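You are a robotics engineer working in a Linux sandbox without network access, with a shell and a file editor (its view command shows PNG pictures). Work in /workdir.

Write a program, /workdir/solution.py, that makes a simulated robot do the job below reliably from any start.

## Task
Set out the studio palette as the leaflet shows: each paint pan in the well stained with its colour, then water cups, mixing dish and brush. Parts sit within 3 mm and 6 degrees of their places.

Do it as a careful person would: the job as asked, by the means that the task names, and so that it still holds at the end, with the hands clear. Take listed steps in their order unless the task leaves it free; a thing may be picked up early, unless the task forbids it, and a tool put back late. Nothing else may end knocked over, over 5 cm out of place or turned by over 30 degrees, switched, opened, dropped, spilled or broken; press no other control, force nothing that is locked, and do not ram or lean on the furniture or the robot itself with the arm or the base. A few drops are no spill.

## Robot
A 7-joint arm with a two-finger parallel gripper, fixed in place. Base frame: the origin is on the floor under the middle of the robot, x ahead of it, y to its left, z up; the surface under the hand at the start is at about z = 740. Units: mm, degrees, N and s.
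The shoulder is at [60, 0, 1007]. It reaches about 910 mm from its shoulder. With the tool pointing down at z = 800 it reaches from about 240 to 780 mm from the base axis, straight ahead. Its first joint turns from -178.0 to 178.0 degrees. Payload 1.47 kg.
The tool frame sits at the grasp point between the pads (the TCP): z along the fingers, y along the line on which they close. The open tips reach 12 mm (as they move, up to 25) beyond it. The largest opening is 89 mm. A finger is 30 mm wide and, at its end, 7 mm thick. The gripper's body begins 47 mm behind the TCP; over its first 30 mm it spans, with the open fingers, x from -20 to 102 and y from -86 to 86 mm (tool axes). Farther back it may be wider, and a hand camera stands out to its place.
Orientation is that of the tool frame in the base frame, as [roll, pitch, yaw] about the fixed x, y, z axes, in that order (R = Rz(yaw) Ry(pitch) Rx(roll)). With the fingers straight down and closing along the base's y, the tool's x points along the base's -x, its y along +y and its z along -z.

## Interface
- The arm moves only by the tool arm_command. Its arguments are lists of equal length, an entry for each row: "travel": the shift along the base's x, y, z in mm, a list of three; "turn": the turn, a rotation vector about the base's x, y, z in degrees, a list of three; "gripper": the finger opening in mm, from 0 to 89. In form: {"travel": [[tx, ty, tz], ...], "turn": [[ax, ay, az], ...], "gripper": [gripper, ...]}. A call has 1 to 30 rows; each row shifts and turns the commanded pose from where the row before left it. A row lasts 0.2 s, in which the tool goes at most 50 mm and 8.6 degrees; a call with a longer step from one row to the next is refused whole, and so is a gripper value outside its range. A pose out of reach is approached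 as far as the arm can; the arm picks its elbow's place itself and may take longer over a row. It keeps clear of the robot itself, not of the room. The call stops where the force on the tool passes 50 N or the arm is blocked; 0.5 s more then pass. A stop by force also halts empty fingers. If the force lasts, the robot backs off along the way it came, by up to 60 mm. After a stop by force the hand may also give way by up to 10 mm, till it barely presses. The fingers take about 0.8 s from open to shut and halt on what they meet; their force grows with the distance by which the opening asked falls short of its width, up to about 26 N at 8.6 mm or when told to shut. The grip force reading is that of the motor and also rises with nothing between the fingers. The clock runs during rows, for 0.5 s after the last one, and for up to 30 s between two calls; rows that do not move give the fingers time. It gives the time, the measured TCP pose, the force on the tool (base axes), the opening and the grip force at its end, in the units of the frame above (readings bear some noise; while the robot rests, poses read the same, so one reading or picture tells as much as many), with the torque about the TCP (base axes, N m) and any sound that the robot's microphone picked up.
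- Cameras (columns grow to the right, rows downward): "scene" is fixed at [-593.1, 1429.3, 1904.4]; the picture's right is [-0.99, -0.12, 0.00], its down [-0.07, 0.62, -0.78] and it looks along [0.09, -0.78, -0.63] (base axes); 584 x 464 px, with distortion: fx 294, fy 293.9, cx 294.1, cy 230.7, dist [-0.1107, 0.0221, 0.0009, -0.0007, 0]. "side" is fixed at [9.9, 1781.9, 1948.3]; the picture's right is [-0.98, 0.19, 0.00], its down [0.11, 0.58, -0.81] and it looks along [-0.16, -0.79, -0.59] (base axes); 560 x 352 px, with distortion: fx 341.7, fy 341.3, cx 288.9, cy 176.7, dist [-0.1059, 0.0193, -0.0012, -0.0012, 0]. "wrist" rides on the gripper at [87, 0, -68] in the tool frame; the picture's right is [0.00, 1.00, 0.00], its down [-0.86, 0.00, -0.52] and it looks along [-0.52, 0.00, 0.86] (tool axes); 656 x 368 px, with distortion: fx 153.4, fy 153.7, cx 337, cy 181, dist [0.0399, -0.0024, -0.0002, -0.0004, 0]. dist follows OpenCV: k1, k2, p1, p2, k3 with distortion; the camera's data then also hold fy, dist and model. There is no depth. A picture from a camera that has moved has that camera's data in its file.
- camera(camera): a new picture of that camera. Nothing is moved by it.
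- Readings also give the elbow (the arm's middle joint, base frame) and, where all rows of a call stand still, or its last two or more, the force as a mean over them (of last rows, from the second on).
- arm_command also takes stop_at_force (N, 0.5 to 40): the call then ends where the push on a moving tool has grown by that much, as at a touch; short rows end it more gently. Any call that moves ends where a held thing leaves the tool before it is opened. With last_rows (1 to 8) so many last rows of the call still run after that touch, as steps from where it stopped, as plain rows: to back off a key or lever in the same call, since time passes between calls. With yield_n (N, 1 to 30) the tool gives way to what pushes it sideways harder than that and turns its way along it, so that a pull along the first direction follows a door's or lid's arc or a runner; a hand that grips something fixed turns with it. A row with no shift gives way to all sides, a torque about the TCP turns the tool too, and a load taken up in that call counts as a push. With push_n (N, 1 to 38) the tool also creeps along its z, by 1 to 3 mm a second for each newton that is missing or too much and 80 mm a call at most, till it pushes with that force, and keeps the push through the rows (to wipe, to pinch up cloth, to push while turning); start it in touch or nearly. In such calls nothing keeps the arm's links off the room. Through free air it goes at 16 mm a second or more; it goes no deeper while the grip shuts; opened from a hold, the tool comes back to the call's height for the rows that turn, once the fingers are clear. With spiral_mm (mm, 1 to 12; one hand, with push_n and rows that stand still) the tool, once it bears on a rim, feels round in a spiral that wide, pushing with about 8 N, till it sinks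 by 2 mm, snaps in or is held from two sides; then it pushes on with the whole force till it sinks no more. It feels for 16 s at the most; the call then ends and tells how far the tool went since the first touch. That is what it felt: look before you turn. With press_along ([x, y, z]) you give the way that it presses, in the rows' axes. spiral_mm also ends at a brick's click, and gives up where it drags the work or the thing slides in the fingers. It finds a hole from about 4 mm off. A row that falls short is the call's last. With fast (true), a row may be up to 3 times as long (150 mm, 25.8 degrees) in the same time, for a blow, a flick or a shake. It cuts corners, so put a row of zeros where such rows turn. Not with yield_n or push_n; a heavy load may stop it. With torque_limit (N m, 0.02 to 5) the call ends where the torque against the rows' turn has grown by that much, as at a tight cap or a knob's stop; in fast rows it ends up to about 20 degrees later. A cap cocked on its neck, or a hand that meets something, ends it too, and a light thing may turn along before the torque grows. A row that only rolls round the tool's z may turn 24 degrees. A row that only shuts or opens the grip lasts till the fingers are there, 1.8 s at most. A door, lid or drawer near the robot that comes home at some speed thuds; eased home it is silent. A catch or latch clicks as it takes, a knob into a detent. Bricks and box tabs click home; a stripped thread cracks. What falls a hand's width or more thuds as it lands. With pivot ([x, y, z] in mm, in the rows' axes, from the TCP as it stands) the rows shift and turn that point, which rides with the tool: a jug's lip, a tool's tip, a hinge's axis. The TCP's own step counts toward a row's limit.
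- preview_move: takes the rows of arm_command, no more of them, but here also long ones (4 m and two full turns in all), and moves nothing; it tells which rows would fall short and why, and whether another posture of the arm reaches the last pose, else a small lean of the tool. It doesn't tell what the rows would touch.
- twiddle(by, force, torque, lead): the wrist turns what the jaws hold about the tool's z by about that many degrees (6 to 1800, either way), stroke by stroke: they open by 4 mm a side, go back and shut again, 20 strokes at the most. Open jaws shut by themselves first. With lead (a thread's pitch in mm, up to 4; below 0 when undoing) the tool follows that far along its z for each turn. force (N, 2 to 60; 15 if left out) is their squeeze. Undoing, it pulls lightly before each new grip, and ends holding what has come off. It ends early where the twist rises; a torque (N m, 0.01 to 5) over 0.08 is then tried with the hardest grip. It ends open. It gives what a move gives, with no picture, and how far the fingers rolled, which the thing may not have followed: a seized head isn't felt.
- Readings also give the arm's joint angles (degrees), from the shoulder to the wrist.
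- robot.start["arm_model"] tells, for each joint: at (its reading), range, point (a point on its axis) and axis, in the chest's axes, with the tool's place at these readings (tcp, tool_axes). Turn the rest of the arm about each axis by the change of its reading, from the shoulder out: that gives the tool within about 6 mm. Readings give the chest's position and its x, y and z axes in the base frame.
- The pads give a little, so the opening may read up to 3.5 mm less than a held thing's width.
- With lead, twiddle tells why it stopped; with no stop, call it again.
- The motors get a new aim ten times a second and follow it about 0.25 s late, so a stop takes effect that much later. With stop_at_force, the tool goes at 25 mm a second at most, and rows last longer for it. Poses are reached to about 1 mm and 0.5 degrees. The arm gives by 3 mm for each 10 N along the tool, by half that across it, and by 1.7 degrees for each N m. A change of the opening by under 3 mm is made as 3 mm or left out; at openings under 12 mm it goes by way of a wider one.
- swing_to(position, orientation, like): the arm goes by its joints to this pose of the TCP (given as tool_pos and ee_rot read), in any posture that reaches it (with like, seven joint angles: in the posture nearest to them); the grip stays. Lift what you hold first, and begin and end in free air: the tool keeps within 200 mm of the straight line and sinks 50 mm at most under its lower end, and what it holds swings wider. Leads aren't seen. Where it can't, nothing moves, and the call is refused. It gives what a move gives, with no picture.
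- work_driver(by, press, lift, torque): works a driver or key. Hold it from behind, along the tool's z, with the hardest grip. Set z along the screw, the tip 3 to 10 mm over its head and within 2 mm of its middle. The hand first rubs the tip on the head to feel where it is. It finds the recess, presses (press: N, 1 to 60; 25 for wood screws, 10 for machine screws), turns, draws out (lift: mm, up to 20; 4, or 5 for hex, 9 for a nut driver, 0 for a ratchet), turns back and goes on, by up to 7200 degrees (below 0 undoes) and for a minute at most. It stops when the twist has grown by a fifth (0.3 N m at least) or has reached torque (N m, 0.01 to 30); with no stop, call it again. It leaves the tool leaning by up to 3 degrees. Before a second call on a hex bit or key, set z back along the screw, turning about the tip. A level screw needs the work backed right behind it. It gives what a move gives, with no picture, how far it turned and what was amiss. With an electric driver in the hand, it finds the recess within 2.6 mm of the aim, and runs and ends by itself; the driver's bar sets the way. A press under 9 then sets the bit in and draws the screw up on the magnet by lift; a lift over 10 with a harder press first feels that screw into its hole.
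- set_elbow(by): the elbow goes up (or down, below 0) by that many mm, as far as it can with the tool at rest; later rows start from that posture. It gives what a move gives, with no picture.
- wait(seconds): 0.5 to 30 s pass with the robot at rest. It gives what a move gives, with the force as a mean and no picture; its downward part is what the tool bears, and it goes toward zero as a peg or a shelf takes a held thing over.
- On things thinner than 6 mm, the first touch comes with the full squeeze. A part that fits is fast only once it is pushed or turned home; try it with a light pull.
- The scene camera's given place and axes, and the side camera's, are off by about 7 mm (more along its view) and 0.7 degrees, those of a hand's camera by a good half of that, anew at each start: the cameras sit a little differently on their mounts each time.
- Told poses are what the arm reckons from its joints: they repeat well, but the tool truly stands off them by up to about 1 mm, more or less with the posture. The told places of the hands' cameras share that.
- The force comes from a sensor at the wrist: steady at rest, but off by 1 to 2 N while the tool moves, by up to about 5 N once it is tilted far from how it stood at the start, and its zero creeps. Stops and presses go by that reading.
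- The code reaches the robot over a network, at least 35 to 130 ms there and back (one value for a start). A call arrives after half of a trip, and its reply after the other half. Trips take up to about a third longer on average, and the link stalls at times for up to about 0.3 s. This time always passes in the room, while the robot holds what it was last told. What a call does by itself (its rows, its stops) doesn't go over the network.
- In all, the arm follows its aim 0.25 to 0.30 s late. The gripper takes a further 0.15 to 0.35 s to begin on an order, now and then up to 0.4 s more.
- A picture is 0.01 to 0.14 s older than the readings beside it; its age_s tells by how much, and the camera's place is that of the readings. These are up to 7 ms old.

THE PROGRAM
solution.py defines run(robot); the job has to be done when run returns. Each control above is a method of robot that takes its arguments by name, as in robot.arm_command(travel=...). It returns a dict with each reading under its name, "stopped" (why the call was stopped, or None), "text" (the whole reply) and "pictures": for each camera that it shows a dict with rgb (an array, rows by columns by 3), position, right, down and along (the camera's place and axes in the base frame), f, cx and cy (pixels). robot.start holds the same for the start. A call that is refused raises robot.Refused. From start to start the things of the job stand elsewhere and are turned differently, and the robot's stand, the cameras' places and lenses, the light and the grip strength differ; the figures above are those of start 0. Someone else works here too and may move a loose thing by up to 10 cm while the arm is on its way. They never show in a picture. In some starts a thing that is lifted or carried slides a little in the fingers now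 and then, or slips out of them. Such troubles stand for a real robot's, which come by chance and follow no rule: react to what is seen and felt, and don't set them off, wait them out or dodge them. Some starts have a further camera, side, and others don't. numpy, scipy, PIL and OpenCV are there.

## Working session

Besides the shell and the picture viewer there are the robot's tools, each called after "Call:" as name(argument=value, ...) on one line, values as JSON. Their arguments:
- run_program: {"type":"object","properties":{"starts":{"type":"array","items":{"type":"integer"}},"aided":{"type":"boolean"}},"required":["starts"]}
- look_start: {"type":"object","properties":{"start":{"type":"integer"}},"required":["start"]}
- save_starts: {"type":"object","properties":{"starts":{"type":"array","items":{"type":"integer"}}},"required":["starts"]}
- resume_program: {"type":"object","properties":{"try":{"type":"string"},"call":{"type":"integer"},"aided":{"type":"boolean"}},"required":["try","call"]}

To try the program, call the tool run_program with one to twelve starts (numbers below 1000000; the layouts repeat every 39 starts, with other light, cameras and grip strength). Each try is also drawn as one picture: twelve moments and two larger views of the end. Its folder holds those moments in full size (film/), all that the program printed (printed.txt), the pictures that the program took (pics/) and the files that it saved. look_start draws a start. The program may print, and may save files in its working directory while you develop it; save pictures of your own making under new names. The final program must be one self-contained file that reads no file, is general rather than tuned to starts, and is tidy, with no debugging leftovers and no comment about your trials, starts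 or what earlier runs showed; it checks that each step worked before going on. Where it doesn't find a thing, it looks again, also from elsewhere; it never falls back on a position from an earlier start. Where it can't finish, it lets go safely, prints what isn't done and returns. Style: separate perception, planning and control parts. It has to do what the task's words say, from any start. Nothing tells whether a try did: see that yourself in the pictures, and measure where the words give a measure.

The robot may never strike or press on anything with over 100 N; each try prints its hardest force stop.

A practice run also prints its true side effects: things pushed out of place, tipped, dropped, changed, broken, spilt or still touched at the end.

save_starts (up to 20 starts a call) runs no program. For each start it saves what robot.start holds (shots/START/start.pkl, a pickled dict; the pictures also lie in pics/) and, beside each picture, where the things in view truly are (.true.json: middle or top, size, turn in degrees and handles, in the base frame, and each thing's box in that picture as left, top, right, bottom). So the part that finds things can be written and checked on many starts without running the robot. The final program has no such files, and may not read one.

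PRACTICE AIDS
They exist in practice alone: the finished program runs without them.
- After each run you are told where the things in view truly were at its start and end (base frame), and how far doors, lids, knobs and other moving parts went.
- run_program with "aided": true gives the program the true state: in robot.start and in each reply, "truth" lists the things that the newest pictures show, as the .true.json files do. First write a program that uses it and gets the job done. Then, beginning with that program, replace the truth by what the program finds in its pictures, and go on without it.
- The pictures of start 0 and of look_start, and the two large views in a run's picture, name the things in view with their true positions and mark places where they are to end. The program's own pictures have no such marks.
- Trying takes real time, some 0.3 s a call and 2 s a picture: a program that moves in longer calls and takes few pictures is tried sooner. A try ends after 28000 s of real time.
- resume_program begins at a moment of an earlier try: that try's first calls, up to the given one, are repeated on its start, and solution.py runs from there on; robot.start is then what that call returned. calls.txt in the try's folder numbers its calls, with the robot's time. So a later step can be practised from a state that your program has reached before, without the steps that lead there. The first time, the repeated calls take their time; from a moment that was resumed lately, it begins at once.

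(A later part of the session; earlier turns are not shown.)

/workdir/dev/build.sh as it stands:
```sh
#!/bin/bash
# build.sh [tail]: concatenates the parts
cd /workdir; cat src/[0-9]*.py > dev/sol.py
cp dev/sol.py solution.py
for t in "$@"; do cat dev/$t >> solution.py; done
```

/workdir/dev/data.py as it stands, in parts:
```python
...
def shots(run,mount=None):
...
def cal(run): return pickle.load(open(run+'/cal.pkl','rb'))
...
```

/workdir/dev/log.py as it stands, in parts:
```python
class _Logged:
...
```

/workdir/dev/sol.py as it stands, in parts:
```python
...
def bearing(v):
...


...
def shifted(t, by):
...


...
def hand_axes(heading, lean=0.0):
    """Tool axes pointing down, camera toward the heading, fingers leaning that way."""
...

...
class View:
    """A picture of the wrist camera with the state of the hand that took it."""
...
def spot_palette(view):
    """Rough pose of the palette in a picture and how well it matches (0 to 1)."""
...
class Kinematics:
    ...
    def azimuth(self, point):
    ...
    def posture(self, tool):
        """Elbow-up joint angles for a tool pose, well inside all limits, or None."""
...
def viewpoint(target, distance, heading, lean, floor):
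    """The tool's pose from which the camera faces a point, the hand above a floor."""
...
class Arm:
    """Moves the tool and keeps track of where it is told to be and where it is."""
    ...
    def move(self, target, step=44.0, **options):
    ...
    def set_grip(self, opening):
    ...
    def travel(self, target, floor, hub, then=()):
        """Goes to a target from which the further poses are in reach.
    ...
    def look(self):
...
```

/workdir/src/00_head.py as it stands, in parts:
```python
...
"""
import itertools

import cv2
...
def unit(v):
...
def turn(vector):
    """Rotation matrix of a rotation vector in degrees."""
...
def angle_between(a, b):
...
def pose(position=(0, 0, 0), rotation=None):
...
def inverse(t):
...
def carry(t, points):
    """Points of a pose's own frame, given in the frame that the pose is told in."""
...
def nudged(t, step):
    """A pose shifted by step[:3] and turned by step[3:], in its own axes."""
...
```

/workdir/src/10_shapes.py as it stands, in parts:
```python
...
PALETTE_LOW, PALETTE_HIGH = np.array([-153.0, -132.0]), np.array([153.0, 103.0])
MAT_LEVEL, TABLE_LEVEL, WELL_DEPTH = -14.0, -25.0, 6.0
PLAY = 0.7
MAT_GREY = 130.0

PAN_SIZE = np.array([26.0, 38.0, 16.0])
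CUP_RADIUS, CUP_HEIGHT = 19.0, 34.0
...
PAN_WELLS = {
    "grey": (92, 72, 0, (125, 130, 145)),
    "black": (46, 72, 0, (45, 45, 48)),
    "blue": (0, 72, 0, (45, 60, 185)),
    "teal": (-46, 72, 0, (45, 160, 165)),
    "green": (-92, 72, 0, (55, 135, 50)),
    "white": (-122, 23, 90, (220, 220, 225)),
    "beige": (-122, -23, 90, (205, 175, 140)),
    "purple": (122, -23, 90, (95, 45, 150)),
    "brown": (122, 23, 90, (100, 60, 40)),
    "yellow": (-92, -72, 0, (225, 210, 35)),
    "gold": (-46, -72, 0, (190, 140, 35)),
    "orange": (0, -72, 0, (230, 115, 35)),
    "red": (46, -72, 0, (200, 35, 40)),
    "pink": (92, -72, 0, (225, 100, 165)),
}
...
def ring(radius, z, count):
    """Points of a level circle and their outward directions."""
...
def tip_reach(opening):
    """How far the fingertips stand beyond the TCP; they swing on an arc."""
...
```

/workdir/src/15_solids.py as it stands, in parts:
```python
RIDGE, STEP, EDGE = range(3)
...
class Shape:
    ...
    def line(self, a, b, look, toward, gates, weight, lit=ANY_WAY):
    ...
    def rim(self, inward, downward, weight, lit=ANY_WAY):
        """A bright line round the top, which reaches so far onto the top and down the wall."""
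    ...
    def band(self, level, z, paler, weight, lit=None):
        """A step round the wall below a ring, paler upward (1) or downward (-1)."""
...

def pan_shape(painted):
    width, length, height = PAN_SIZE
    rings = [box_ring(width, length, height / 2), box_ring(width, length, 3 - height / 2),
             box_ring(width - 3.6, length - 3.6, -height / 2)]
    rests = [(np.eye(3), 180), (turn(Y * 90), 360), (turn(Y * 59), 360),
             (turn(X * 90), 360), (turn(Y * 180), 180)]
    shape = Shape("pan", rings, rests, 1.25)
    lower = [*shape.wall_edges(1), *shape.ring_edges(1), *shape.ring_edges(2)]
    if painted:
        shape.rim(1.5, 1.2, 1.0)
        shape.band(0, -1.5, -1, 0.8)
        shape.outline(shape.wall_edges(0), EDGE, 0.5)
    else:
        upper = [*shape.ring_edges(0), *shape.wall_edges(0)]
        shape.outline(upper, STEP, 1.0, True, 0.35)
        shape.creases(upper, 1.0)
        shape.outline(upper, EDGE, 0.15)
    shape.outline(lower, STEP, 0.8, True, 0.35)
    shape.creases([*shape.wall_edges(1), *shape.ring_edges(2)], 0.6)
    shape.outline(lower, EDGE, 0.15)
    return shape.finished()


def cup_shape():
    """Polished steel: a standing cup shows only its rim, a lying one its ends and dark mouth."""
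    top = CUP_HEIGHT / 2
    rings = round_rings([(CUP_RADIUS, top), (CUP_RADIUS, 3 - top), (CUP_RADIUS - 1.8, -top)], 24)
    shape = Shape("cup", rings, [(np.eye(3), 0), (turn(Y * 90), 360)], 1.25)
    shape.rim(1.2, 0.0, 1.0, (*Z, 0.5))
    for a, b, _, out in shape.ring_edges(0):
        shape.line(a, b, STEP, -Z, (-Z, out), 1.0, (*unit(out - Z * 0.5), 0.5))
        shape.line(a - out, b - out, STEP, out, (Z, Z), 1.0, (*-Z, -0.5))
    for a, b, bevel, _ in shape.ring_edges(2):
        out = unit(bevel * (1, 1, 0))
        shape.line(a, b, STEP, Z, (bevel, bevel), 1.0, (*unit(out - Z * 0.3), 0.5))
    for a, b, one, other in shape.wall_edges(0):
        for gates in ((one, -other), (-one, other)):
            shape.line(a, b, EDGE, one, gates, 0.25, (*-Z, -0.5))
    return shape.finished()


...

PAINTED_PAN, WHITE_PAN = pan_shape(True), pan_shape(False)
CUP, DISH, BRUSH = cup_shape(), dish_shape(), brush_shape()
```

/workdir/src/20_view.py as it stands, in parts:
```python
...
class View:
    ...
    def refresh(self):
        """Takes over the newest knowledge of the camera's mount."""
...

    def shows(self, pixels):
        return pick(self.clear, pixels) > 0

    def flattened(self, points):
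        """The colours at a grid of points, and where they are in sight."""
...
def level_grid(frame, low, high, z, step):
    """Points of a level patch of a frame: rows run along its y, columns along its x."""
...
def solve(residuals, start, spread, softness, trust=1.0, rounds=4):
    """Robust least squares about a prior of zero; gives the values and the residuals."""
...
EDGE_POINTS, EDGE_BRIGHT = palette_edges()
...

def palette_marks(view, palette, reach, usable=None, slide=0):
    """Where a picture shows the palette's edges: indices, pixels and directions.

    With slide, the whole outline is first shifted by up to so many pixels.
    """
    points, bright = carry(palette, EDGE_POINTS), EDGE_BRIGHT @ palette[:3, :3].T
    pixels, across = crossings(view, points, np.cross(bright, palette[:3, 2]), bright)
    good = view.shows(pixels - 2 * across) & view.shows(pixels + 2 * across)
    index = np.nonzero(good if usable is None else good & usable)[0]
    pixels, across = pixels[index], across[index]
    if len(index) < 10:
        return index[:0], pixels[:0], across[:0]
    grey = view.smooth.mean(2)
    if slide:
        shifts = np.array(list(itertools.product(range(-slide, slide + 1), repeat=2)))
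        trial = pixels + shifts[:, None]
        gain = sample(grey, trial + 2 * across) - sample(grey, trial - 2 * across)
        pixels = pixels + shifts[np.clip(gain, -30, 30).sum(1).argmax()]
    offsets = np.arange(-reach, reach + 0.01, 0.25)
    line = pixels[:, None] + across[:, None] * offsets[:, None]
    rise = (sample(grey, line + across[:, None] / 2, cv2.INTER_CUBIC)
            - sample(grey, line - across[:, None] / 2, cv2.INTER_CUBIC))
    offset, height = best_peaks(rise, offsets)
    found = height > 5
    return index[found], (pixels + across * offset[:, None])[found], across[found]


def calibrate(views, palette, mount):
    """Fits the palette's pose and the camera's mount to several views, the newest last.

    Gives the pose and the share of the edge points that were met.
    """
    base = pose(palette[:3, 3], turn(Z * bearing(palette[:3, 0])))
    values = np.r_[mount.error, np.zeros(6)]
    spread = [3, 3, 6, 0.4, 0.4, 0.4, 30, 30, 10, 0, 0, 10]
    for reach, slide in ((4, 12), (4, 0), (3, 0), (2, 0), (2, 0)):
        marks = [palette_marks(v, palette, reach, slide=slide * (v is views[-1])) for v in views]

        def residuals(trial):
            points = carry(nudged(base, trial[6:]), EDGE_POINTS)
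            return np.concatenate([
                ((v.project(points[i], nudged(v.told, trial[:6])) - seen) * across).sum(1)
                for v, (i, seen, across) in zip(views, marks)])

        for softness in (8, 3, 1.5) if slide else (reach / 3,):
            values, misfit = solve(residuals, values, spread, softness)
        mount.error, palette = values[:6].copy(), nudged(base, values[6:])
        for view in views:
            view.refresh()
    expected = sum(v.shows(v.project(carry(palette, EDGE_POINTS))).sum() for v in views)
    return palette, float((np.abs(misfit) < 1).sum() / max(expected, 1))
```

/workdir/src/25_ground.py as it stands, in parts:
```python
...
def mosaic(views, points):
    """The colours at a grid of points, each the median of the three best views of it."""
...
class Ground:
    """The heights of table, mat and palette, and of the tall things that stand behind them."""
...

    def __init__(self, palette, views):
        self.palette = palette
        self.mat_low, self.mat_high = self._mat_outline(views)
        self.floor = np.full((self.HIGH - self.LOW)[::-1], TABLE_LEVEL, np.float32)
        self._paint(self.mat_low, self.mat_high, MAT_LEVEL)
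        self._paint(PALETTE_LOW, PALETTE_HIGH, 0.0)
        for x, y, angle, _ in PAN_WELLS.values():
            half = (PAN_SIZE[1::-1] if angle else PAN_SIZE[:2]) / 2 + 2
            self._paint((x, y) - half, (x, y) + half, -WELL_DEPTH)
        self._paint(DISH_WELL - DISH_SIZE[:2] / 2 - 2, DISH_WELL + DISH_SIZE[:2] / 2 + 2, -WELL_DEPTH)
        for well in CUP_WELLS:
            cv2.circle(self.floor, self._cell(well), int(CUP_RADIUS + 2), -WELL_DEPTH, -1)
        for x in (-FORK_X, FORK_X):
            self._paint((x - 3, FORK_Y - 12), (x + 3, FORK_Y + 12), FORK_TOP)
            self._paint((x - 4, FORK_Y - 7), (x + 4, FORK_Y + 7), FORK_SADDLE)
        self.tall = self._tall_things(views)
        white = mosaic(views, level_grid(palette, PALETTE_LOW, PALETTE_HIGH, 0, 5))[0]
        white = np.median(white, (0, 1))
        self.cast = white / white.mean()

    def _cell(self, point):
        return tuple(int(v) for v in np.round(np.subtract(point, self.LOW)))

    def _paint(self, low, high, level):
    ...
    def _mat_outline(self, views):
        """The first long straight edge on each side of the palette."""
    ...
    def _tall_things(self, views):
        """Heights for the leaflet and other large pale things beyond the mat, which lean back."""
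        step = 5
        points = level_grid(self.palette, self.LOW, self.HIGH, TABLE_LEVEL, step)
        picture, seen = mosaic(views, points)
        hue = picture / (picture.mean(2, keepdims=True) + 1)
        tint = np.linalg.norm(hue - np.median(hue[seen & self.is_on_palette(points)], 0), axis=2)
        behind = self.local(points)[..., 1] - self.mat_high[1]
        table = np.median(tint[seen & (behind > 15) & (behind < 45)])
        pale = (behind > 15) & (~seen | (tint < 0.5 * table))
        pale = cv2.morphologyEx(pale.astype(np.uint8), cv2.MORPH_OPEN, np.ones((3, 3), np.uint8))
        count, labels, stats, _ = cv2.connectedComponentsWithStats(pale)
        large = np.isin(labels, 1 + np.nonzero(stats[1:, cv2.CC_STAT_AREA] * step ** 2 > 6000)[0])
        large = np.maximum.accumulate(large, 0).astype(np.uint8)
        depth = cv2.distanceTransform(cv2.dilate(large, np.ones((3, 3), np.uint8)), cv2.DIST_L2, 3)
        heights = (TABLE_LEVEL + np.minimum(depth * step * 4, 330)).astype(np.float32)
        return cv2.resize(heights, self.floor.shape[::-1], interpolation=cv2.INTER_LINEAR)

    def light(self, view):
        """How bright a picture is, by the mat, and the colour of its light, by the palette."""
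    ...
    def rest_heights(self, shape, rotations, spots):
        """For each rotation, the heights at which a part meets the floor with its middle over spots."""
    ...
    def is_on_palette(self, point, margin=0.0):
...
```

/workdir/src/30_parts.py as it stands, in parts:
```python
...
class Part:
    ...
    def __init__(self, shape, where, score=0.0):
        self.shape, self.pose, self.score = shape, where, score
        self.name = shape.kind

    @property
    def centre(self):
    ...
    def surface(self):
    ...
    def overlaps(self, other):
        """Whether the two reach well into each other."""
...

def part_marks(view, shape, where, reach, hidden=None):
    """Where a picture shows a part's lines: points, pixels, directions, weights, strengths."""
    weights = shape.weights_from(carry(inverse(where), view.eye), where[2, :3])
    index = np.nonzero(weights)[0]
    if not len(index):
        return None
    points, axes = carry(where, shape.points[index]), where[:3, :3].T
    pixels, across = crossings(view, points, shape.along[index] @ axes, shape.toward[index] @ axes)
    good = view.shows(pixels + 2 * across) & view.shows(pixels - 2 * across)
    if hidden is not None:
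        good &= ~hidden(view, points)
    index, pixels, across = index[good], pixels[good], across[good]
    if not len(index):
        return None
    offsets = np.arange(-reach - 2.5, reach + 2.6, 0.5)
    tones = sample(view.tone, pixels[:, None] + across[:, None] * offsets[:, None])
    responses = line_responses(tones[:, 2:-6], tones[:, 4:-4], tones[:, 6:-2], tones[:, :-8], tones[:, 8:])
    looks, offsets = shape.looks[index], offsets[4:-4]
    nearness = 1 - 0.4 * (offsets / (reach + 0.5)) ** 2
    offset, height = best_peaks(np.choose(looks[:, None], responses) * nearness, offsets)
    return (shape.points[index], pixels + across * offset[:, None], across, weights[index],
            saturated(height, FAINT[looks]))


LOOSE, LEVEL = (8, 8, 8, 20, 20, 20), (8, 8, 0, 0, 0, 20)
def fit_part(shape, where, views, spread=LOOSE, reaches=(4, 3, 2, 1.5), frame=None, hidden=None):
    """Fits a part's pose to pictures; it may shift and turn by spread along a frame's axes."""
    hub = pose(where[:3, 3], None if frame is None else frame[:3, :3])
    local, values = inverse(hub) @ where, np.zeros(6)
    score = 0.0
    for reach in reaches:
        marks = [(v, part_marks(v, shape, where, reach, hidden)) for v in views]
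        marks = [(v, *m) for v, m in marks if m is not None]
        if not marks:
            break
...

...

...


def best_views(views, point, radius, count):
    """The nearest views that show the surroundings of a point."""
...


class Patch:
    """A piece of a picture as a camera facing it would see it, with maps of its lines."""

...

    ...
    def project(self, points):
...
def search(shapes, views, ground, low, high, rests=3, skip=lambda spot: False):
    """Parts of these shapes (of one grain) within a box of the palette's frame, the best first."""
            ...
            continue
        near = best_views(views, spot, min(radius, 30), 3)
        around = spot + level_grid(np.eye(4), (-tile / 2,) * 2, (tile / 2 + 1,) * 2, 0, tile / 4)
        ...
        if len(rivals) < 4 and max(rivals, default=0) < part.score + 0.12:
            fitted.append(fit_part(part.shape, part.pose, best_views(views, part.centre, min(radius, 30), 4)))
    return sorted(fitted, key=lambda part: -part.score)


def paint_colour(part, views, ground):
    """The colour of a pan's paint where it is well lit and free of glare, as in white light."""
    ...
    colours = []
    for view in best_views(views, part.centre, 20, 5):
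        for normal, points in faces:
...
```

View /workdir/view/a.png

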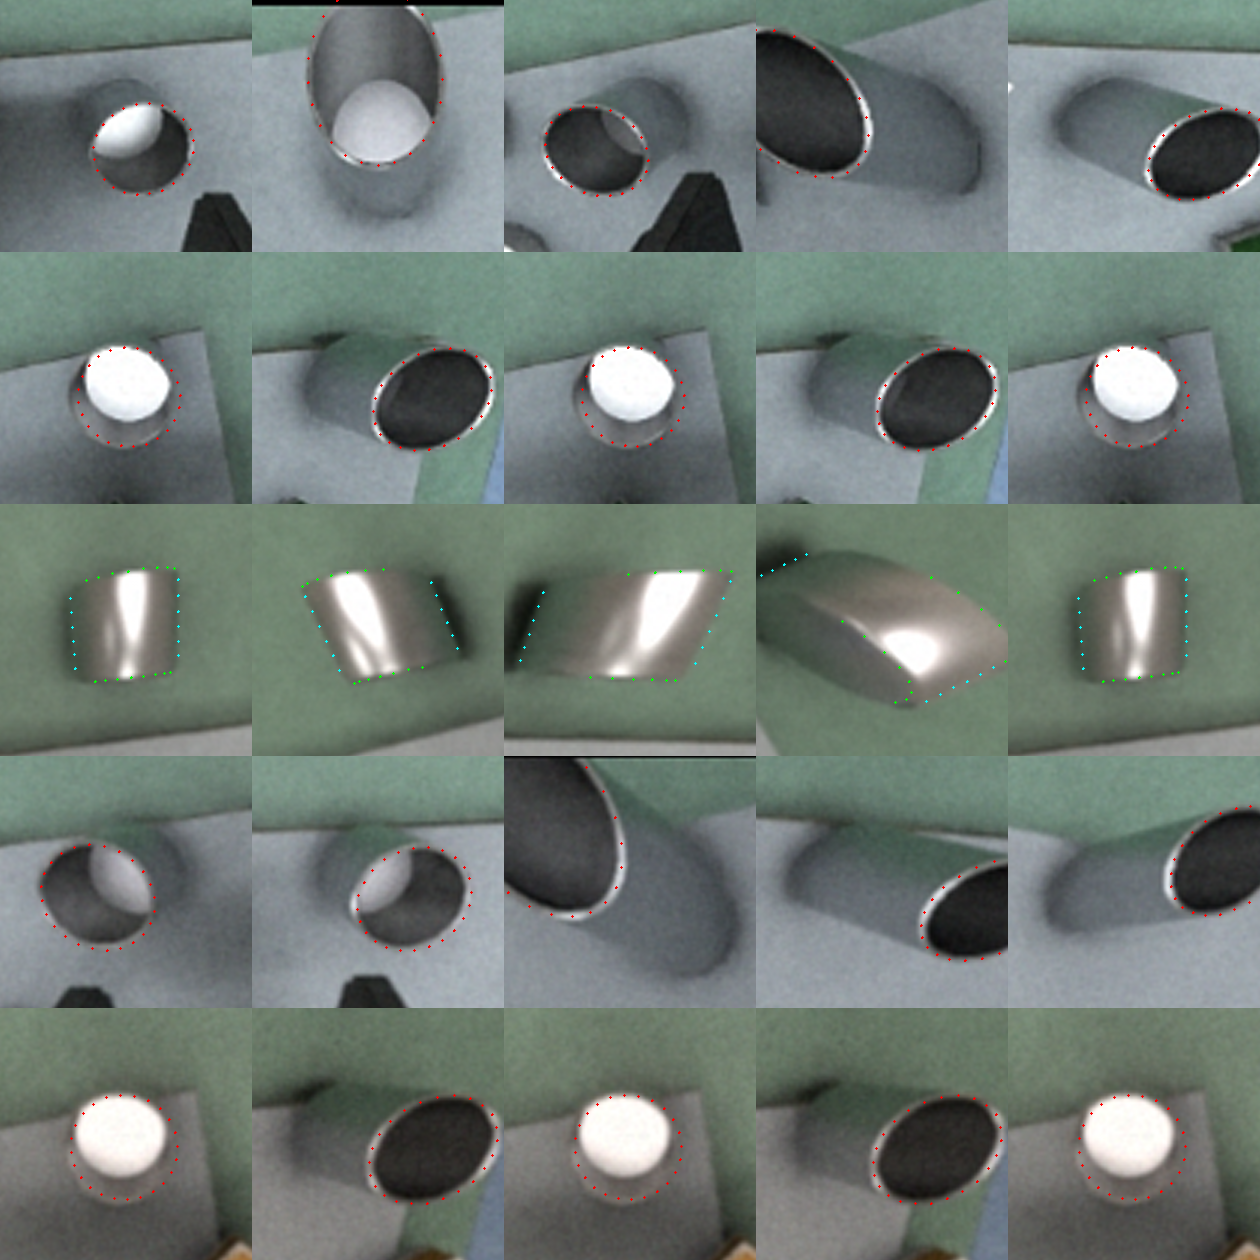

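```bash
cd /workdir && python3 - <<'E'
p='/workdir/src/15_solids.py'
s=open(p).read()
s=s.replace('''def pan_shape(painted):
''','''def pan_shape(rim, band):
    """Deep paint sets off a pan's white rim; any paint but white shows as a band on its walls."""
''')
s=s.replace('''    if painted:
        shape.rim(1.5, 1.2, 1.0)
        shape.band(0, -1.5, -1, 0.8)
''','''    if band:
        shape.band(0, -1.5, -1, 0.8)
    if rim:
        shape.rim(1.5, 1.2, 1.0)
''')
s=s.replace("PAINTED_PAN, WHITE_PAN = pan_shape(True), pan_shape(False)","PAINTED_PAN, PALE_PAN, WHITE_PAN = pan_shape(True, True), pan_shape(False, True), pan_shape(False, False)")
s=s.replace("        shape.line(a - out, b - out, STEP, out, (Z, Z), 1.0, (*-Z, -0.5))\n","        shape.line(a - 1.2 * out, b - 1.2 * out, STEP, out, (Z, Z), 0.8)\n")
s=s.rstrip('\n')+'''
CUPS = ("first cup", "second cup")
SHAPES = {name: {"white": WHITE_PAN, "beige": PALE_PAN}.get(name, PAINTED_PAN) for name in PAN_WELLS}
SHAPES.update({CUPS[0]: CUP, CUPS[1]: CUP, "mixing dish": DISH, "brush": BRUSH})


'''
open(p,'w').write(s)

p='/workdir/src/20_view.py'
s=open(p).read()
s=s.replace('''    def shows(self, pixels):
''','''    def without(self, parts):
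        """The same picture with what these parts cover left out."""
        view = copy.copy(self)
        view.clear = self.clear.copy()
        for part in parts:
            local = carry(inverse(self.camera), part.surface())
            if local[:, 2].min() > 15:
                outline = cv2.convexHull(np.round(self.project(part.surface())).astype(np.int32))
                cv2.fillConvexPoly(view.clear, outline, 0)
        return view

    def shows(self, pixels):
''')
s=s.replace("def palette_marks(view, palette, reach, usable=None, slide=0):","def palette_marks(view, palette, reach, slide=0):")
s=s.replace("np.nonzero(good if usable is None else good & usable)[0]","np.nonzero(good)[0]")
a=s.index("def calibrate(")
s=s[:a]+'''def fit_palette(views, palette, mount, spread, stages):
    """Fits the camera's mount and the palette's pose, which may be off by spread, to pictures.

    Gives the pose and the share of the edge points that were met.
    """
    base = palette
    values = np.r_[mount.error, np.zeros(6)]
    for reach, slide in stages:
        marks = [palette_marks(v, palette, reach, slide * (v is views[-1])) for v in views]

        def residuals(trial):
            points = carry(nudged(base, trial[6:]), EDGE_POINTS)
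            return np.concatenate([
                ((v.project(points[i], nudged(v.told, trial[:6])) - seen) * across).sum(1)
                for v, (i, seen, across) in zip(views, marks)])

        for softness in (8, 3, 1.5) if slide else (reach / 3,):
            values, misfit = solve(residuals, values, spread, softness)
        palette = nudged(base, values[6:])
        if spread[0]:
            mount.error = values[:6].copy()
            for view in views:
                view.refresh()
    expected = sum(v.shows(v.project(carry(palette, EDGE_POINTS))).sum() for v in views)
    return palette, float((np.abs(misfit) < 1).sum() / max(expected, 1))


def calibrate(views, palette, mount, height_known=False):
    """The palette's pose from several pictures (the newest last), along with the camera's mount."""
    spread = [3, 3, 6, 0.4, 0.4, 0.4, 30, 30, 0 if height_known else 10, 0, 0, 10]
    return fit_palette(views, palette, mount, spread, ((4, 12), (4, 0), (3, 0), (2, 0), (2, 0)))


def palette_nearby(view, palette):
    """The palette's pose as one close picture shows it, which takes out the arm's small errors."""
    spread = [0] * 6 + [2, 2, 0.05, 0, 0, 0.5]
    return fit_palette([view], palette, view.mount, spread, ((4, 0), (2.5, 0), (2, 0)))


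'''
open(p,'w').write(s)
p='/workdir/src/00_head.py'
s=open(p).read()
s=s.replace("import itertools\n","import copy\nimport functools\nimport itertools\n")
open(p,'w').write(s)

p='/workdir/src/25_ground.py'
s=open(p).read()
a=s.index("    def __init__(self, palette, views):"); b=s.index("        self._paint(PALETTE_LOW, PALETTE_HIGH, 0.0)")
s=s[:a]+'''    def __init__(self, palette, views=None):
        """Without pictures, all that lies well behind the palette counts as tall."""
        self.palette = palette
        self.floor = np.full((self.HIGH - self.LOW)[::-1], TABLE_LEVEL, np.float32)
        if views:
            self.mat_low, self.mat_high = self._mat_outline(views)
            self.tall = self._tall_things(views)
            white = np.median(mosaic(views, level_grid(palette, PALETTE_LOW, PALETTE_HIGH, 0, 5))[0], (0, 1))
            self.cast = white / white.mean()
            self._paint(self.mat_low, self.mat_high, MAT_LEVEL)
        else:
            self.tall = self.floor.copy()
            self.tall[self._cell(PALETTE_HIGH + 115)[1]:] = TALLEST
'''+s[b:]
a=s.index("        self.tall = self._tall_things(views)\n        white = mosaic"); b=s.index("    def _cell(")
s=s[:a]+"\n"+s[b:]
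s=s.replace("heights = (TABLE_LEVEL + np.minimum(depth * step * 4, 330)).astype(np.float32)","heights = np.minimum(TABLE_LEVEL + depth * step * 4, TALLEST).astype(np.float32)")
open(p,'w').write(s)
p='/workdir/src/10_shapes.py'
s=open(p).read()
s=s.replace("PLAY = 0.7\n","PLAY = 0.7\nTALLEST = 300.0\n")
s=s.replace("(100, 60, 40)","(92, 62, 46)").replace("(225, 210, 35)","(210, 200, 33)").replace("(225, 100, 165)","(210, 98, 153)").replace("(230, 115, 35)","(218, 116, 33)").replace("(220, 220, 225)","(225, 230, 238)")
open(p,'w').write(s)

p='/workdir/src/30_parts.py'
s=open(p).read()
s=s.replace(", hidden=None","").replace(", hidden)",")").replace("""    if hidden is not None:
        good &= ~hidden(view, points)
""","")
s=s.replace("        self.name = shape.kind\n","")
a=s.index("def best_views"); b=s.index("class Patch")
s=s[:a]+'''def best_views(views, point, count, slanting=False):
    """The nearest views that show the surroundings of a point, from above or from aslant."""
    around = point + ring(25, 0, 8)[0]
    merits = []
    for view in views:
        steep = max(unit(view.eye - point)[2], 0)
        angle = steep * (1.08 - steep ** 2) if slanting else steep ** 0.5
        merits.append(view.shows(view.project(around)).mean() ** 3 * angle / np.linalg.norm(view.eye - point))
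    return [views[i] for i in np.argsort(merits)[::-1][:count] if merits[i] > 0.3 * max(merits) > 0]


'''+s[b:]
s=s.replace("near = best_views(views, spot, min(radius, 30), 3)","near = best_views(views, spot, 3, shapes[0] is CUP)")
s=s.replace("best_views(views, part.centre, min(radius, 30), 4)","best_views(views, part.centre, 4, part.shape is CUP)")
s=s.replace("best_views(views, part.centre, 20, 5)","best_views(views, part.centre, 5)")
s+='''def colour_misfit(colour, name):
    """How far a colour is from the named paint, in units of the usual scatter."""
    off = np.log(colour + 20) - np.log(np.array(PAN_WELLS[name][3]) + 20.0)
    return float(np.hypot(np.linalg.norm(off - off.mean()) / 0.08, off.mean() / 0.16))


def distinct(parts, others=()):
    """Those of the parts, the best first, that reach into no better one and none of the others."""
    kept = []
    for part in parts:
        if not any(part.overlaps(other) for other in [*kept, *others]):
            kept.append(part)
    return kept


def mouth_shade(cup, views, ground):
    """How bright a cup's open end looks, or None if no picture shows it."""
    disc = carry(cup.pose, ring(10, CUP_HEIGHT / 2, 12)[0])[None]
    shades = []
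    for view in views:
        colours, seen = view.flattened(disc)
        if unit(view.eye - disc[0, 0]) @ cup.pose[:3, 2] > 0.3 and seen.all():
            shades.append(np.median(colours[0] / ground.light(view)))
    return np.mean(shades) if shades else None


def settled(part, views, ground):
    """The part laid exactly on a face, if it seems to rest on one on level ground."""
    for rest, _ in part.shape.rests:
        ups = [rest[2], rest[2] * (-1, -1, 1)]
        if part.shape.is_round:
            ups = [unit(part.pose[2, :3] * (1, 1, 0)) * np.hypot(*rest[2, :2]) + Z * rest[2, 2]]
        for up in ups:
            up = part.pose[:3, :3] @ up
            if angle_between(up, Z) < 7:
                rotation = Rotation.align_vectors([Z], [up])[0].as_matrix() @ part.pose[:3, :3]
                height = ground.rest_heights(part.shape, rotation[None], part.centre[None])[0, 0]
                level = fit_part(part.shape, pose((*part.centre[:2], height), rotation), views, LEVEL)
                if abs(height - part.centre[2]) < 3 and level.score > 0.9 * part.score:
                    return level
    return part


def best_reading(shape, fits, views, ground):
    """The pose that suits a shape best, starting from rival fits of one part, also turned over."""
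    views = best_views(views, fits[0].centre, 4, shape is CUP)
    starts = [fit.pose for fit in fits[:4]]
    if shape is not DISH:
        starts += [start @ pose(rotation=turn(Y * 180)) for start in starts[:2]]
    readings = [fit_part(shape, start, views) for start in starts]
    for reading in readings:
        if shape is CUP and abs(reading.tilt - 90) < 25:
            shade = mouth_shade(reading, views, ground)
            reading.score *= 1.0 if shade is None else np.interp(shade, (35, 65), (1.2, 0.6))
    return settled(max(readings, key=lambda reading: reading.score), views, ground)


def name_pans(fits, names, views, ground, others):
    """Tells by their paint which of the fitted pans are the named ones."""
    pans = [pan for pan in distinct([fit for fit in fits if fit.score > 0.3], others)]
    colours = [paint_colour(pan, views, ground) for pan in pans]
    cost = np.full((len(names), len(pans) + len(names)), 6.0)
    for j, (pan, colour) in enumerate(zip(pans, colours)):
        if colour is not None:
            misfits = {name: colour_misfit(colour, name) for name in PAN_WELLS}
            for i, name in enumerate(names):
                rivalry = misfits[name] - min(misfits.values())
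                cost[i, j] = 0.6 * misfits[name] + 1.5 * rivalry + 14 * max(0.0, 0.55 - pan.score)
    named = {}
    for i, j in zip(*linear_sum_assignment(cost)):
        if j < len(pans) and cost[i, j] < 6:
            rivals = [fit for fit in fits if np.linalg.norm(fit.centre - pans[j].centre) < 12]
            named[names[i]] = best_reading(SHAPES[names[i]], rivals, views, ground)
    return named


'''
open(p,'w').write(s)
E
dev/build.sh log.py gather.py; cd dev; cat > t7.py <<'E'
from data import *
import sys,os
cv2.setNumThreads(1)
for r in sys.argv[1:]:
    run='/workdir/runs/'+r
    A=shots(run); V=[v for v in A if v.tag in('cal','survey')]; C=cal(run); P=C['P'].copy(); P[2,3]=765; P,q=calibrate(V[:5],P,V[0].mount,True)
    for v in A: v.refresh()
    G=Ground(P,V)
    t=time.time()
    dish=search([DISH],V,G,(-400,-180),(400,190),skip=lambda s:G.is_on_palette(s,20))[:1]
    br=search([BRUSH],V,G,(-40,125),(40,165))[:1]
    ps=search([PAINTED_PAN,WHITE_PAN],V,G,(-416,-225),(416,225),skip=lambda s:G.is_on_palette(s,-5))
    N=name_pans(ps,list(PAN_WELLS),V,G,dish+br); t1=time.time()
    known=dish+br+list(N.values())
    W=[v.without(known) for v in V]
    cups=distinct(search([CUP],V,G,(-416,-225),(416,225),skip=lambda s:G.is_on_palette(s,-5) or min(np.linalg.norm(k.centre-s) for k in known)<12),known)
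    E=[]
    for n,p in N.items():
        tr=min([t for t in C['truth'] if t['name'].split()[0]==n],key=lambda t:np.linalg.norm(t['centre']-p.centre)); d=p.centre-tr['centre']; E.append(d)
        if np.linalg.norm(d)>2.2 or abs(p.tilt-tr['tilt'])>4: print('   ',n,round(p.score,2),d.round(1),round(p.tilt),tr['tilt'])
    print(r,'missing',set(PAN_WELLS)-set(N),'err',np.median(E,0).round(1),np.std(E,0).round(1),'t',round(t1-t),round(time.time()-t1),'cups',[(*np.round(G.local(p.centre)[:2]).astype(int).tolist(),round(p.tilt),round(p.score,2)) for p in cups[:4]])
    pickle.dump(dict(P=P,err=V[0].mount.error,parts={n:p.pose for n,p in N.items()},cups=[c.pose for c in cups],dish=dish[0].pose,brush=br[0].pose),open('/tmp/fits_%s.pkl'%r,'wb'))
E
export OMP_NUM_THREADS=1; (python3 t7.py 006_start{1,2,4} 007_start{8,9,15} > /tmp/a 2>&1 &  python3 t7.py 007_start{16,19,22,23,32,37} >/tmp/b 2>&1; wait); cat /tmp/a /tmp/b
```

```text
    black 0.51 [-3.7  2.  -0.7] 26 25
    blue 0.56 [-1.2  0.7  2.3] 1 0
    teal 0.57 [-1.4  0.6  2.5] 1 0
    green 0.53 [-1.4 -0.   2.2] 1 0
    white 0.54 [-1.4  1.   2.5] 90 90
    beige 0.46 [-2.3  1.6  0.2] 5 0
    purple 0.58 [-1.1  1.3  2. ] 1 0
    brown 0.49 [-2.9  0.5  0. ] 0 0
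    yellow 0.53 [-1.7  0.9  2. ] 3 0
    gold 0.51 [-1.7  0.7  2.5] 1 0
    orange 0.51 [-1.3 -0.   2.5] 24 24
    red 0.54 [-0.2 -0.7  2.2] 6 0
    pink 0.42 [-2.7  1.9  0. ] 0 0
006_start1 missing set() err [-1.4  0.7  2.1] [0.9 0.7 1.1] t 34 10 cups [(185, 83, 1, 0.48), (171, 149, 2, 0.41), (198, 165, 87, 0.25), (336, -154, 45, 0.25)]
    grey 0.49 [-1.2  1.3  2. ] 1 0
    black 0.51 [-1.4  1.3  2.1] 3 0
    blue 0.52 [-1.   2.   2.9] 91 90
    green 0.55 [-0.8  0.8  2.3] 1 0
    white 0.5 [-0.3  1.   2.7] 123 59
    beige 0.37 [-2.3  1.2  0. ] 0 0
    purple 0.62 [-1.9  1.5  2.2] 2 0
    yellow 0.49 [-2.6  1.6  0. ] 0 0
    gold 0.57 [1.5 0.5 1.7] 2 0
    orange 0.59 [-0.3  0.1  2.2] 5 0
006_start2 missing set() err [-1.1  0.9  2. ] [1.  0.9 1. ] t 34 11 cups [(223, 111, 1, 0.37), (361, 134, 0, 0.32), (255, 120, 98, 0.25), (408, 143, 96, 0.25)]
    black 0.69 [-2.2  0.5  0. ] 90 90
    blue 0.69 [-1.  -0.4  2.2] 2 0
    purple 0.67 [-1.1  0.2  2.3] 2 0
    gold 0.6 [-0.9 -0.2  2.3] 1 0
    orange 0.63 [-2.9  0.3  0. ] 0 0
    red 0.64 [-1.1 -0.7  2.7] 3 0
006_start4 missing set() err [-1.1 -0.   1.7] [0.6 0.4 0.8] t 30 10 cups [(285, 105, 1, 0.43), (181, 212, 92, 0.36), (-139, -217, 90, 0.26), (407, 158, 22, 0.24)]
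    grey 0.66 [-0.7 -2.5  2.6] 1 0
    black 0.67 [-0.2 -2.2  2.3] 1 0
    blue 0.61 [-0.1 -2.2  2.5] 37 38
    teal 0.59 [-0.6 -1.7  2.9] 0 0
    green 0.69 [-0.7 -1.8  2.6] 1 0
    white 0.66 [-0.3 -2.2  1.4] 24 25
    beige 0.5 [-0.2 -2.8  1.4] 1 0
    purple 0.64 [-0.4 -2.6  1.9] 1 0
    brown 0.65 [-0.8 -2.1  1.9] 1 0
    yellow 0.57 [ 0.1 -1.8  2. ] 2 0
    gold 0.66 [-0.5 -2.3  1.8] 2 0
    orange 0.56 [-0.1 -2.1  3. ] 0 0
    red 0.62 [-0.4 -2.1  2.1] 1 0
    pink 0.62 [-0.5 -2.1  1.6] 1 0
007_start8 missing set() err [-0.4 -2.2  2.1] [0.3 0.3 0.5] t 32 11 cups [(237, 51, 2, 0.48), (288, 164, 1, 0.47), (290, -152, 81, 0.35), (124, -238, 91, 0.23)]
    grey 0.37 [1.4 2.7 0. ] 0 0
    black 0.56 [-0.6  3.   2.7] 1 0
    blue 0.45 [-1.1  3.7  1.9] 4 0
    green 0.57 [-1.4  2.1  1.5] 2 0
    white 0.67 [-1.6  4.   3. ] 1 0
    beige 0.43 [-1.9  1.7  0. ] 0 0
    purple 0.53 [-1.9  1.7  1.8] 3 0
    yellow 0.56 [-2.   2.3  1.1] 1 0
    gold 0.55 [-1.3  3.   1.8] 3 0
    pink 0.56 [-1.9  2.   0.5] 23 25
007_start9 missing set() err [-1.3  2.1  0.8] [0.9 1.1 1. ] t 23 8 cups [(206, 57, 1, 0.53), (407, 113, 93, 0.39), (418, 163, 24, 0.27), (238, 62, 86, 0.25)]
    grey 0.5 [1.8 1.1 2. ] 1 0
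    blue 0.57 [1.2 0.4 1.8] 1 0
    teal 0.6 [1.6 0.3 1.7] 0 0
    white 0.65 [1.6 0.4 1.5] 2 0
    beige 0.42 [ 1.3 -0.3  4.8] 172 0
    purple 0.63 [2.2 0.2 1.3] 1 0
    gold 0.59 [1.5 1.  1.7] 1 0
    orange 0.55 [ 1.5 -0.2  1.8] 2 0
    red 0.61 [2.  0.4 1.8] 1 0
    pink 0.58 [1.2 1.  2.1] 1 0
007_start15 missing set() err [1.4 0.4 1.7] [0.5 0.4 1.2] t 22 9 cups [(190, 80, 1, 0.47), (264, 153, 1, 0.35), (193, 47, 88, 0.25), (-291, -182, 31, 0.23)]
    grey 0.45 [1.7 0.7 1.4] 1 0
    blue 0.64 [1.7 1.  1.8] 1 0
    teal 0.55 [1.2 1.4 1.6] 1 0
    green 0.65 [1.7 1.3 1.6] 1 0
    beige 0.41 [1.5 0.7 5.5] 177 0
    purple 0.68 [1.3 0.7 2.3] 1 0
    gold 0.6 [1.5 1.1 1.8] 1 0
    orange 0.59 [1.2 1.  1.7] 1 0
    red 0.63 [1.2 1.4 2. ] 2 0
    pink 0.49 [0.7 1.2 1.7] 26 27
007_start16 missing set() err [1.2 0.8 1.7] [0.3 0.4 1. ] t 31 11 cups [(355, 136, 2, 0.41), (206, 212, 90, 0.33), (114, 125, 33, 0.22), (386, 135, 97, 0.22)]
    green 0.53 [-0.9 -2.1  0. ] 0 0
    purple 0.61 [-0.7 -0.9  2.3] 0 0
    brown 0.5 [-0.7 -0.9  2.6] 1 0
    orange 0.48 [-1.8 -1.7  0. ] 0 0
007_start19 missing set() err [-0.8 -1.   1.6] [0.4 0.5 0.8] t 33 10 cups [(337, 214, 92, 0.29), (226, 213, 94, 0.28), (164, -109, 90, 0.2), (409, 166, 24, 0.2)]
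    grey 0.56 [-2.2  0.1  2.1] 1 0
    black 0.68 [-2.4  0.8  1.6] 1 0
    blue 0.7 [-2.   0.3  2. ] 1 0
    teal 0.64 [-2.1  0.2  1.7] 1 0
    green 0.67 [-2.2 -0.2  1.8] 20 19
    white 0.54 [-1.2  0.   2.2] 94 90
    beige 0.49 [-2.9  0.3  1.6] 25 29
    purple 0.7 [-2.   0.2  2.1] 0 0
    brown 0.64 [-1.8  0.5  1.8] 1 0
    yellow 0.63 [-2.   0.3  2.1] 0 0
    gold 0.67 [-2.   0.2  2.1] 1 0
    orange 0.68 [-2.1 -0.   2.1] 0 0
    red 0.54 [-3.3  0.   1.3] 28 31
    pink 0.57 [-2.   0.6  1.6] 0 0
007_start22 missing set() err [-2.1  0.2  1.9] [0.5 0.3 0.3] t 31 11 cups [(296, 156, 1, 0.49), (361, 97, 2, 0.39), (-51, -144, 103, 0.28), (409, 163, 25, 0.22)]
    grey 0.54 [-1.1  1.9  1.6] 1 0
    black 0.55 [-2.4  0.7  1.9] 27 32
    blue 0.53 [-1.8  1.8  1.5] 26 26
    green 0.54 [-0.9  1.8  1.9] 0 0
    white 0.62 [-1.6  2.1  1.6] 1 0
    beige 0.4 [-1.7  1.6  5.4] 173 0
    purple 0.61 [-1.3  2.6  2.4] 0 0
    brown 0.54 [-2.   2.4  1.6] 31 32
    yellow 0.57 [-1.1  2.6  1.9] 25 25
    gold 0.6 [-1.8  2.4  2. ] 1 0
    red 0.58 [-1.2  2.6  1.9] 1 0
    pink 0.51 [-1.   2.1  1.9] 1 0
007_start23 missing set() err [-1.2  2.   1.9] [0.5 0.5 1.1] t 28 8 cups [(91, 186, 25, 0.44), (368, 150, 95, 0.29), (-55, -147, 36, 0.21), (408, 168, 23, 0.2)]
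    black 0.66 [-1.2 -0.6  1.9] 1 0
    teal 0.65 [0.8 0.2 2.2] 0 0
    purple 0.65 [-1.9 -1.9  0. ] 90 90
    brown 0.67 [-0.7 -1.5  1.9] 2 0
    yellow 0.59 [-0.6 -0.9  2.1] 28 29
    orange 0.64 [ 1.  -0.5  1.9] 1 0
    pink 0.55 [ 0.2 -1.3  2. ] 2 0
007_start32 missing set() err [ 0.1 -0.5  1.9] [0.8 0.7 0.7] t 25 8 cups [(222, 138, 1, 0.56), (335, 156, 1, 0.35), (367, 145, 88, 0.24), (190, 155, 96, 0.24)]
    grey 0.59 [-1.4  0.8  1.7] 2 0
    black 0.66 [-1.6  0.3  1.7] 1 0
    blue 0.62 [-2.   0.1  2. ] 0 0
    teal 0.64 [-1.4  0.6  2.2] 1 0
    beige 0.58 [-1.1  0.6  1.6] 17 21
    purple 0.69 [-1.  1.  2.] 1 0
    brown 0.66 [-1.7  0.3  2. ] 1 0
    gold 0.59 [-1.6  0.2  1.6] 1 0
    pink 0.59 [-2.1  0.   1.7] 26 26
007_start37 missing set() err [-1.5  0.3  1.7] [0.4 0.5 0.7] t 23 8 cups [(190, 3, 0, 0.61), (199, 185, 26, 0.55), (408, 163, 23, 0.23), (224, 2, 91, 0.22)]
```

```bash
cd /workdir; grep -n -i -E "touch|stop" runs/005_start0/printed.txt | cut -c1-220 | head -12; grep -n -B3 -A12 "stop_at" runs/005_start0/solution.py | head -60; grep -o -E '"name": "[^"]*pal[^}]*}' shots/*/pics/*.true.json | head -3
```

```text
1:{'stopped': None, 'text': 'every row is in reach', 'every row is in reach': '', 'truth': [{'name': 'green paint pan', 'centre': [374.0, -117.0, 759.0], 'size': [26.0, 38.0, 16.0], 'yaw': -11.0, 'tilt': 0, 'foot_top_z':
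33:go [330. 330. 745.] err [-0.2 -0.2 31. ] [-0.2  0.1 -0.3] stopped in row 5: the force on the tool changed by as much as was asked; the commanded pose now lies on the row's line, as far along as the tool got [0.2, 0.1,
46:stopped in row 5: the force on the tool changed by as much as was asked; the commanded pose now lies on the row's line, as far along as the tool got
51:go [330. 330. 745.] err [ 0.2  0.8 24.7] [ 0.2 -0.  -0. ] stopped in row 6: the force on the tool changed by as much as was asked; the commanded pose now lies on the row's line, as far along as the tool got [-0.3, -0.
64:stopped in row 6: the force on the tool changed by as much as was asked; the commanded pose now lies on the row's line, as far along as the tool got
69:go [330. 330. 745.] err [-1.   0.6 29. ] [ 0.  -0.   0.1] stopped in row 5: the force on the tool changed by as much as was asked; the commanded pose now lies on the row's line, as far along as the tool got [-0.6, 0.4
82:stopped in row 5: the force on the tool changed by as much as was asked; the commanded pose now lies on the row's line, as far along as the tool got
87:go [330. 330. 745.] err [-0.1 -0.5 30.5] [-0.1  0.   0. ] stopped in row 5: the force on the tool changed by as much as was asked; the commanded pose now lies on the row's line, as far along as the tool got [-0.3, 0.1
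100:stopped in row 5: the force on the tool changed by as much as was asked; the commanded pose now lies on the row's line, as far along as the tool got
105:go [330. 330. 745.] err [ 0.   0.5 31.3] [0. 0. 0.] stopped in row 5: the force on the tool changed by as much as was asked; the commanded pose now lies on the row's line, as far along as the tool got [-0.6, -0.3, 0.
118:stopped in row 5: the force on the tool changed by as much as was asked; the commanded pose now lies on the row's line, as far along as the tool got
123:go [330. 330. 745.] err [ 0.5  0.3 31.4] [-0.  -0.1 -0.1] stopped in row 5: the force on the tool changed by as much as was asked; the commanded pose now lies on the row's line, as far along as the tool got [-0.5, -0
69-    a.go([330,320,850],hand(0))
70-    for g in (89,70,50,38,26,14,0):
71-        a.go([330,330,790],g=g); a.go(); 
72:        r=a.go([330,330,745],step=5,stop_at_force=3)
73-        r=robot.wait(seconds=0.5); print('W',r['width'],r['tool_pos'],r['contact_force'])
74-        a.go(a.p+[0,0,10])
75-    a.go([330,330,850],g=89)
76-    for d in (0.3,0.3,0.3,0.3,-0.3,-0.3,-0.3,-0.3,-0.3): a.go(a.p+[d,d,0])
77-    a.go([600,100,950],hand(0,30))
78-    r=robot.preview_move(**a.rows(np.array([900,100,800.]),hand(0),89)); print(r)
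```

```bash
cd /workdir; cat > dev/touch.py <<'E'

def run(robot):
    robot=_Logged(robot); arm=Arm(robot); K=arm.kinematics
    v=View(robot.start['pictures']['wrist'],arm.tool,arm.opening,arm.mount)
    P,sc=spot_palette(v); P,q=calibrate([v],P,arm.mount); views=[v]
    hub=P[:3,3]+Z*100
    for dist,h,l in [(230,0,20),(190,60,35),(170,110,0),(190,-50,30),(160,-110,-5),(150,0,50),(150,-60,-15)]:
        T=viewpoint(P[:3,3],dist,K.azimuth(P[:3,3])+h,l,P[2,3]+35)
        if K.posture(T) is not None and arm.travel(T,P[2,3]+35,hub):
            robot.tag='cal'; views.append(arm.look()); P,q=calibrate(views,P,arm.mount)
    print(np.round(P[:3,3],1),np.round(arm.mount.error,2))
    back=bearing(P[:3,1]); arm.set_grip(0)
    for name,xy in [('top',(128,-90)),('top',(-128,-90)),('top',(128,80)),('top',(-128,80)),('mat',(-165,-90)),('mat',(166,-60)),('dish',(-30,0)),('cup',(64,24)),('pan',(0,72)),('pan',(-92,-72)),('prong',(28,-124))]:
        T=pose(carry(P,(*xy,45)),hand_axes(back))
        arm.travel(T,P[2,3]+20,hub)
        robot.tag=name; arm.look()
        arm.move(shifted(T,-Z*45),step=4,stop_at_force=2.5); arm.move(shifted(arm.aim,Z*3))
        arm.move(shifted(arm.aim,-Z*6),step=1,stop_at_force=2)
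        r=robot.wait(seconds=.5); print(name,xy,round(r['tool_pos'][2]-tip_reach(0),1),r['contact_force'])
        arm.move(T)
    import pickle; pickle.dump(dict(P=P,err=arm.mount.error,truth=robot.start.get('truth')),open('cal.pkl','wb'))
E
dev/build.sh log.py touch.py
```

```text
(no output)
```

Call:
run_program(starts=[8,19], aided=true)

```text
start 8: the program ran to its end; ended at 137 s after 114 calls; force stops 0; side effects: none; picture: runs/008_start8/film.png
truly, at the start (base frame, mm): green paint pan middle [558.0, 279.0, 759.0], turned -135.0 degrees; teal paint pan middle [451.0, 216.0, 759.0], turned 50.0 degrees; blue paint pan middle [583.0, 221.0, 753.0], turned -21.0 degrees; black paint pan middle [93.0, 530.0, 759.0], turned -53.0 degrees; grey paint pan middle [482.0, 293.0, 759.0], turned 64.0 degrees; brown paint pan middle [249.0, 796.0, 759.0], turned -103.0 degrees; purple paint pan middle [145.0, 619.0, 759.0], turned -41.0 degrees; pink paint pan middle [-18.0, 619.0, 759.0], turned -135.0 degrees; red paint pan middle [272.0, 320.0, 759.0], turned 86.0 degrees; orange paint pan middle [371.0, 230.0, 759.0], turned 100.0 degrees; gold paint pan middle [664.0, 293.0, 748.0], turned -49.0 degrees; yellow paint pan middle [60.0, 764.0, 759.0], turned 67.0 degrees; beige paint pan middle [101.0, 663.0, 759.0], turned -54.0 degrees; white paint pan middle [614.0, 483.0, 755.0], turned 10.0 degrees; mixing dish middle [180.0, 739.0, 766.0], turned -41.0 degrees; small water cup middle [648.0, 425.0, 768.0], turned -153.0 degrees
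truly, at the end (base frame, mm): green paint pan middle [558.0, 279.0, 759.0], turned -135.0 degrees; teal paint pan middle [451.0, 216.0, 759.0], turned 50.0 degrees; black paint pan middle [93.0, 530.0, 759.0], turned -53.0 degrees; grey paint pan middle [482.0, 293.0, 759.0], turned 64.0 degrees; brown paint pan middle [249.0, 796.0, 759.0], turned -103.0 degrees; purple paint pan middle [145.0, 619.0, 759.0], turned -41.0 degrees; pink paint pan middle [-18.0, 619.0, 759.0], turned -135.0 degrees; red paint pan middle [272.0, 320.0, 759.0], turned 86.0 degrees; orange paint pan middle [371.0, 230.0, 759.0], turned 100.0 degrees; gold paint pan middle [664.0, 293.0, 748.0], turned -49.0 degrees; yellow paint pan middle [60.0, 764.0, 759.0], turned 67.0 degrees; beige paint pan middle [101.0, 663.0, 759.0], turned -54.0 degrees; white paint pan middle [614.0, 483.0, 755.0], turned 11.0 degrees; mixing dish middle [180.0, 739.0, 766.0], turned -41.0 degrees; small water cup middle [648.0, 425.0, 768.0], turned -153.0 degrees; small water cup middle [533.0, 380.0, 768.0], turned -173.0 degrees
[328.  510.4 762.8] [ 2.55  1.06  0.48  0.07  0.21 -0.01]
top (128, -90) 763.2 [-0.2, -0.1, 0.2]
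top (-128, -90) 763.1 [-0.2, 0.0, -0.1]
top (128, 80) 763.1 [-0.1, 0.0, -0.1]
top (-128, 80) 762.9 [-0.1, 0.0, 0.0]
mat (-165, -90) 750.1 [-0.2, 0.0, 0.0]
mat (166, -60) 750.3 [-0.2, 0.0, 0.1]
dish (-30, 0) 756.0 [-0.3, -0.2, 0.0]
cup (64, 24) 756.0 [-0.2, -0.1, 0.2]
pan (0, 72) 756.1 [-0.1, 0.0, 0.2]
pan (-92, -72) 756.2 [-0.2, -0.2, 0.2]
prong (28, -124) 778.1 [-0.3, 0.0, 0.0]

start 19: the program ran to its end; ended at 130 s after 107 calls; force stops 0; side effects: none; picture: runs/008_start19/film.png
truly, at the start (base frame, mm): green paint pan middle [437.0, -356.0, 748.0], turned 98.0 degrees; teal paint pan middle [385.0, -267.0, 759.0], turned -179.0 degrees; blue paint pan middle [499.0, -218.0, 759.0], turned 88.0 degrees; black paint pan middle [609.0, 174.0, 759.0], turned 65.0 degrees; grey paint pan middle [328.0, -355.0, 754.0], turned 169.0 degrees; brown paint pan middle [306.0, 294.0, 759.0], turned -117.0 degrees; purple paint pan middle [588.0, 273.0, 759.0], turned -172.0 degrees; pink paint pan middle [316.0, 410.0, 755.0], turned 63.0 degrees; red paint pan middle [270.0, -167.0, 759.0], turned -164.0 degrees; orange paint pan middle [289.0, -230.0, 759.0], turned 9.0 degrees; gold paint pan middle [489.0, -287.0, 759.0], turned -69.0 degrees; yellow paint pan middle [438.0, 411.0, 755.0], turned 180.0 degrees; beige paint pan middle [376.0, 340.0, 759.0], turned 116.0 degrees; white paint pan middle [323.0, -171.0, 759.0], turned 4.0 degrees; mixing dish middle [500.0, 295.0, 766.0], turned -86.0 degrees; small water cup middle [658.0, -311.0, 759.0], turned 88.0 degrees
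truly, at the end (base frame, mm): green paint pan middle [437.0, -356.0, 748.0], turned 98.0 degrees; teal paint pan middle [385.0, -267.0, 759.0], turned -179.0 degrees; blue paint pan middle [499.0, -218.0, 759.0], turned 88.0 degrees; black paint pan middle [609.0, 174.0, 759.0], turned 65.0 degrees; grey paint pan middle [328.0, -355.0, 754.0], turned 169.0 degrees; brown paint pan middle [306.0, 294.0, 759.0], turned -117.0 degrees; purple paint pan middle [588.0, 273.0, 759.0], turned -172.0 degrees; pink paint pan middle [316.0, 411.0, 755.0], turned 64.0 degrees; red paint pan middle [270.0, -167.0, 759.0], turned -164.0 degrees; orange paint pan middle [289.0, -230.0, 759.0], turned 9.0 degrees; gold paint pan middle [489.0, -287.0, 759.0], turned -69.0 degrees; yellow paint pan middle [438.0, 411.0, 755.0], turned -180.0 degrees; beige paint pan middle [376.0, 340.0, 759.0], turned 116.0 degrees; white paint pan middle [323.0, -171.0, 759.0], turned 4.0 degrees; mixing dish middle [500.0, 295.0, 766.0], turned -86.0 degrees; small water cup middle [658.0, -311.0, 759.0], turned 88.0 degrees
[443.8  28.9 763.6] [ 2.36  2.24 -2.18  0.44  0.14 -0.29]
top (128, -90) 763.8 [-0.1, -0.6, 0.0]
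top (-128, -90) 763.8 [-0.3, -0.7, 0.0]
top (128, 80) 763.7 [-0.1, -0.3, 0.0]
top (-128, 80) 763.7 [0.1, -0.1, -0.1]
mat (-165, -90) 750.7 [0.1, -0.2, 0.7]
mat (166, -60) 750.9 [0.0, -0.3, -0.2]
dish (-30, 0) 756.5 [-0.1, -0.1, 0.1]
cup (64, 24) 756.7 [0.0, -0.2, 0.3]
pan (0, 72) 756.6 [0.1, -0.5, 0.0]
pan (-92, -72) 756.9 [0.1, -0.3, 0.2]
prong (28, -124) 778.8 [0.0, -0.5, 0.0]
```

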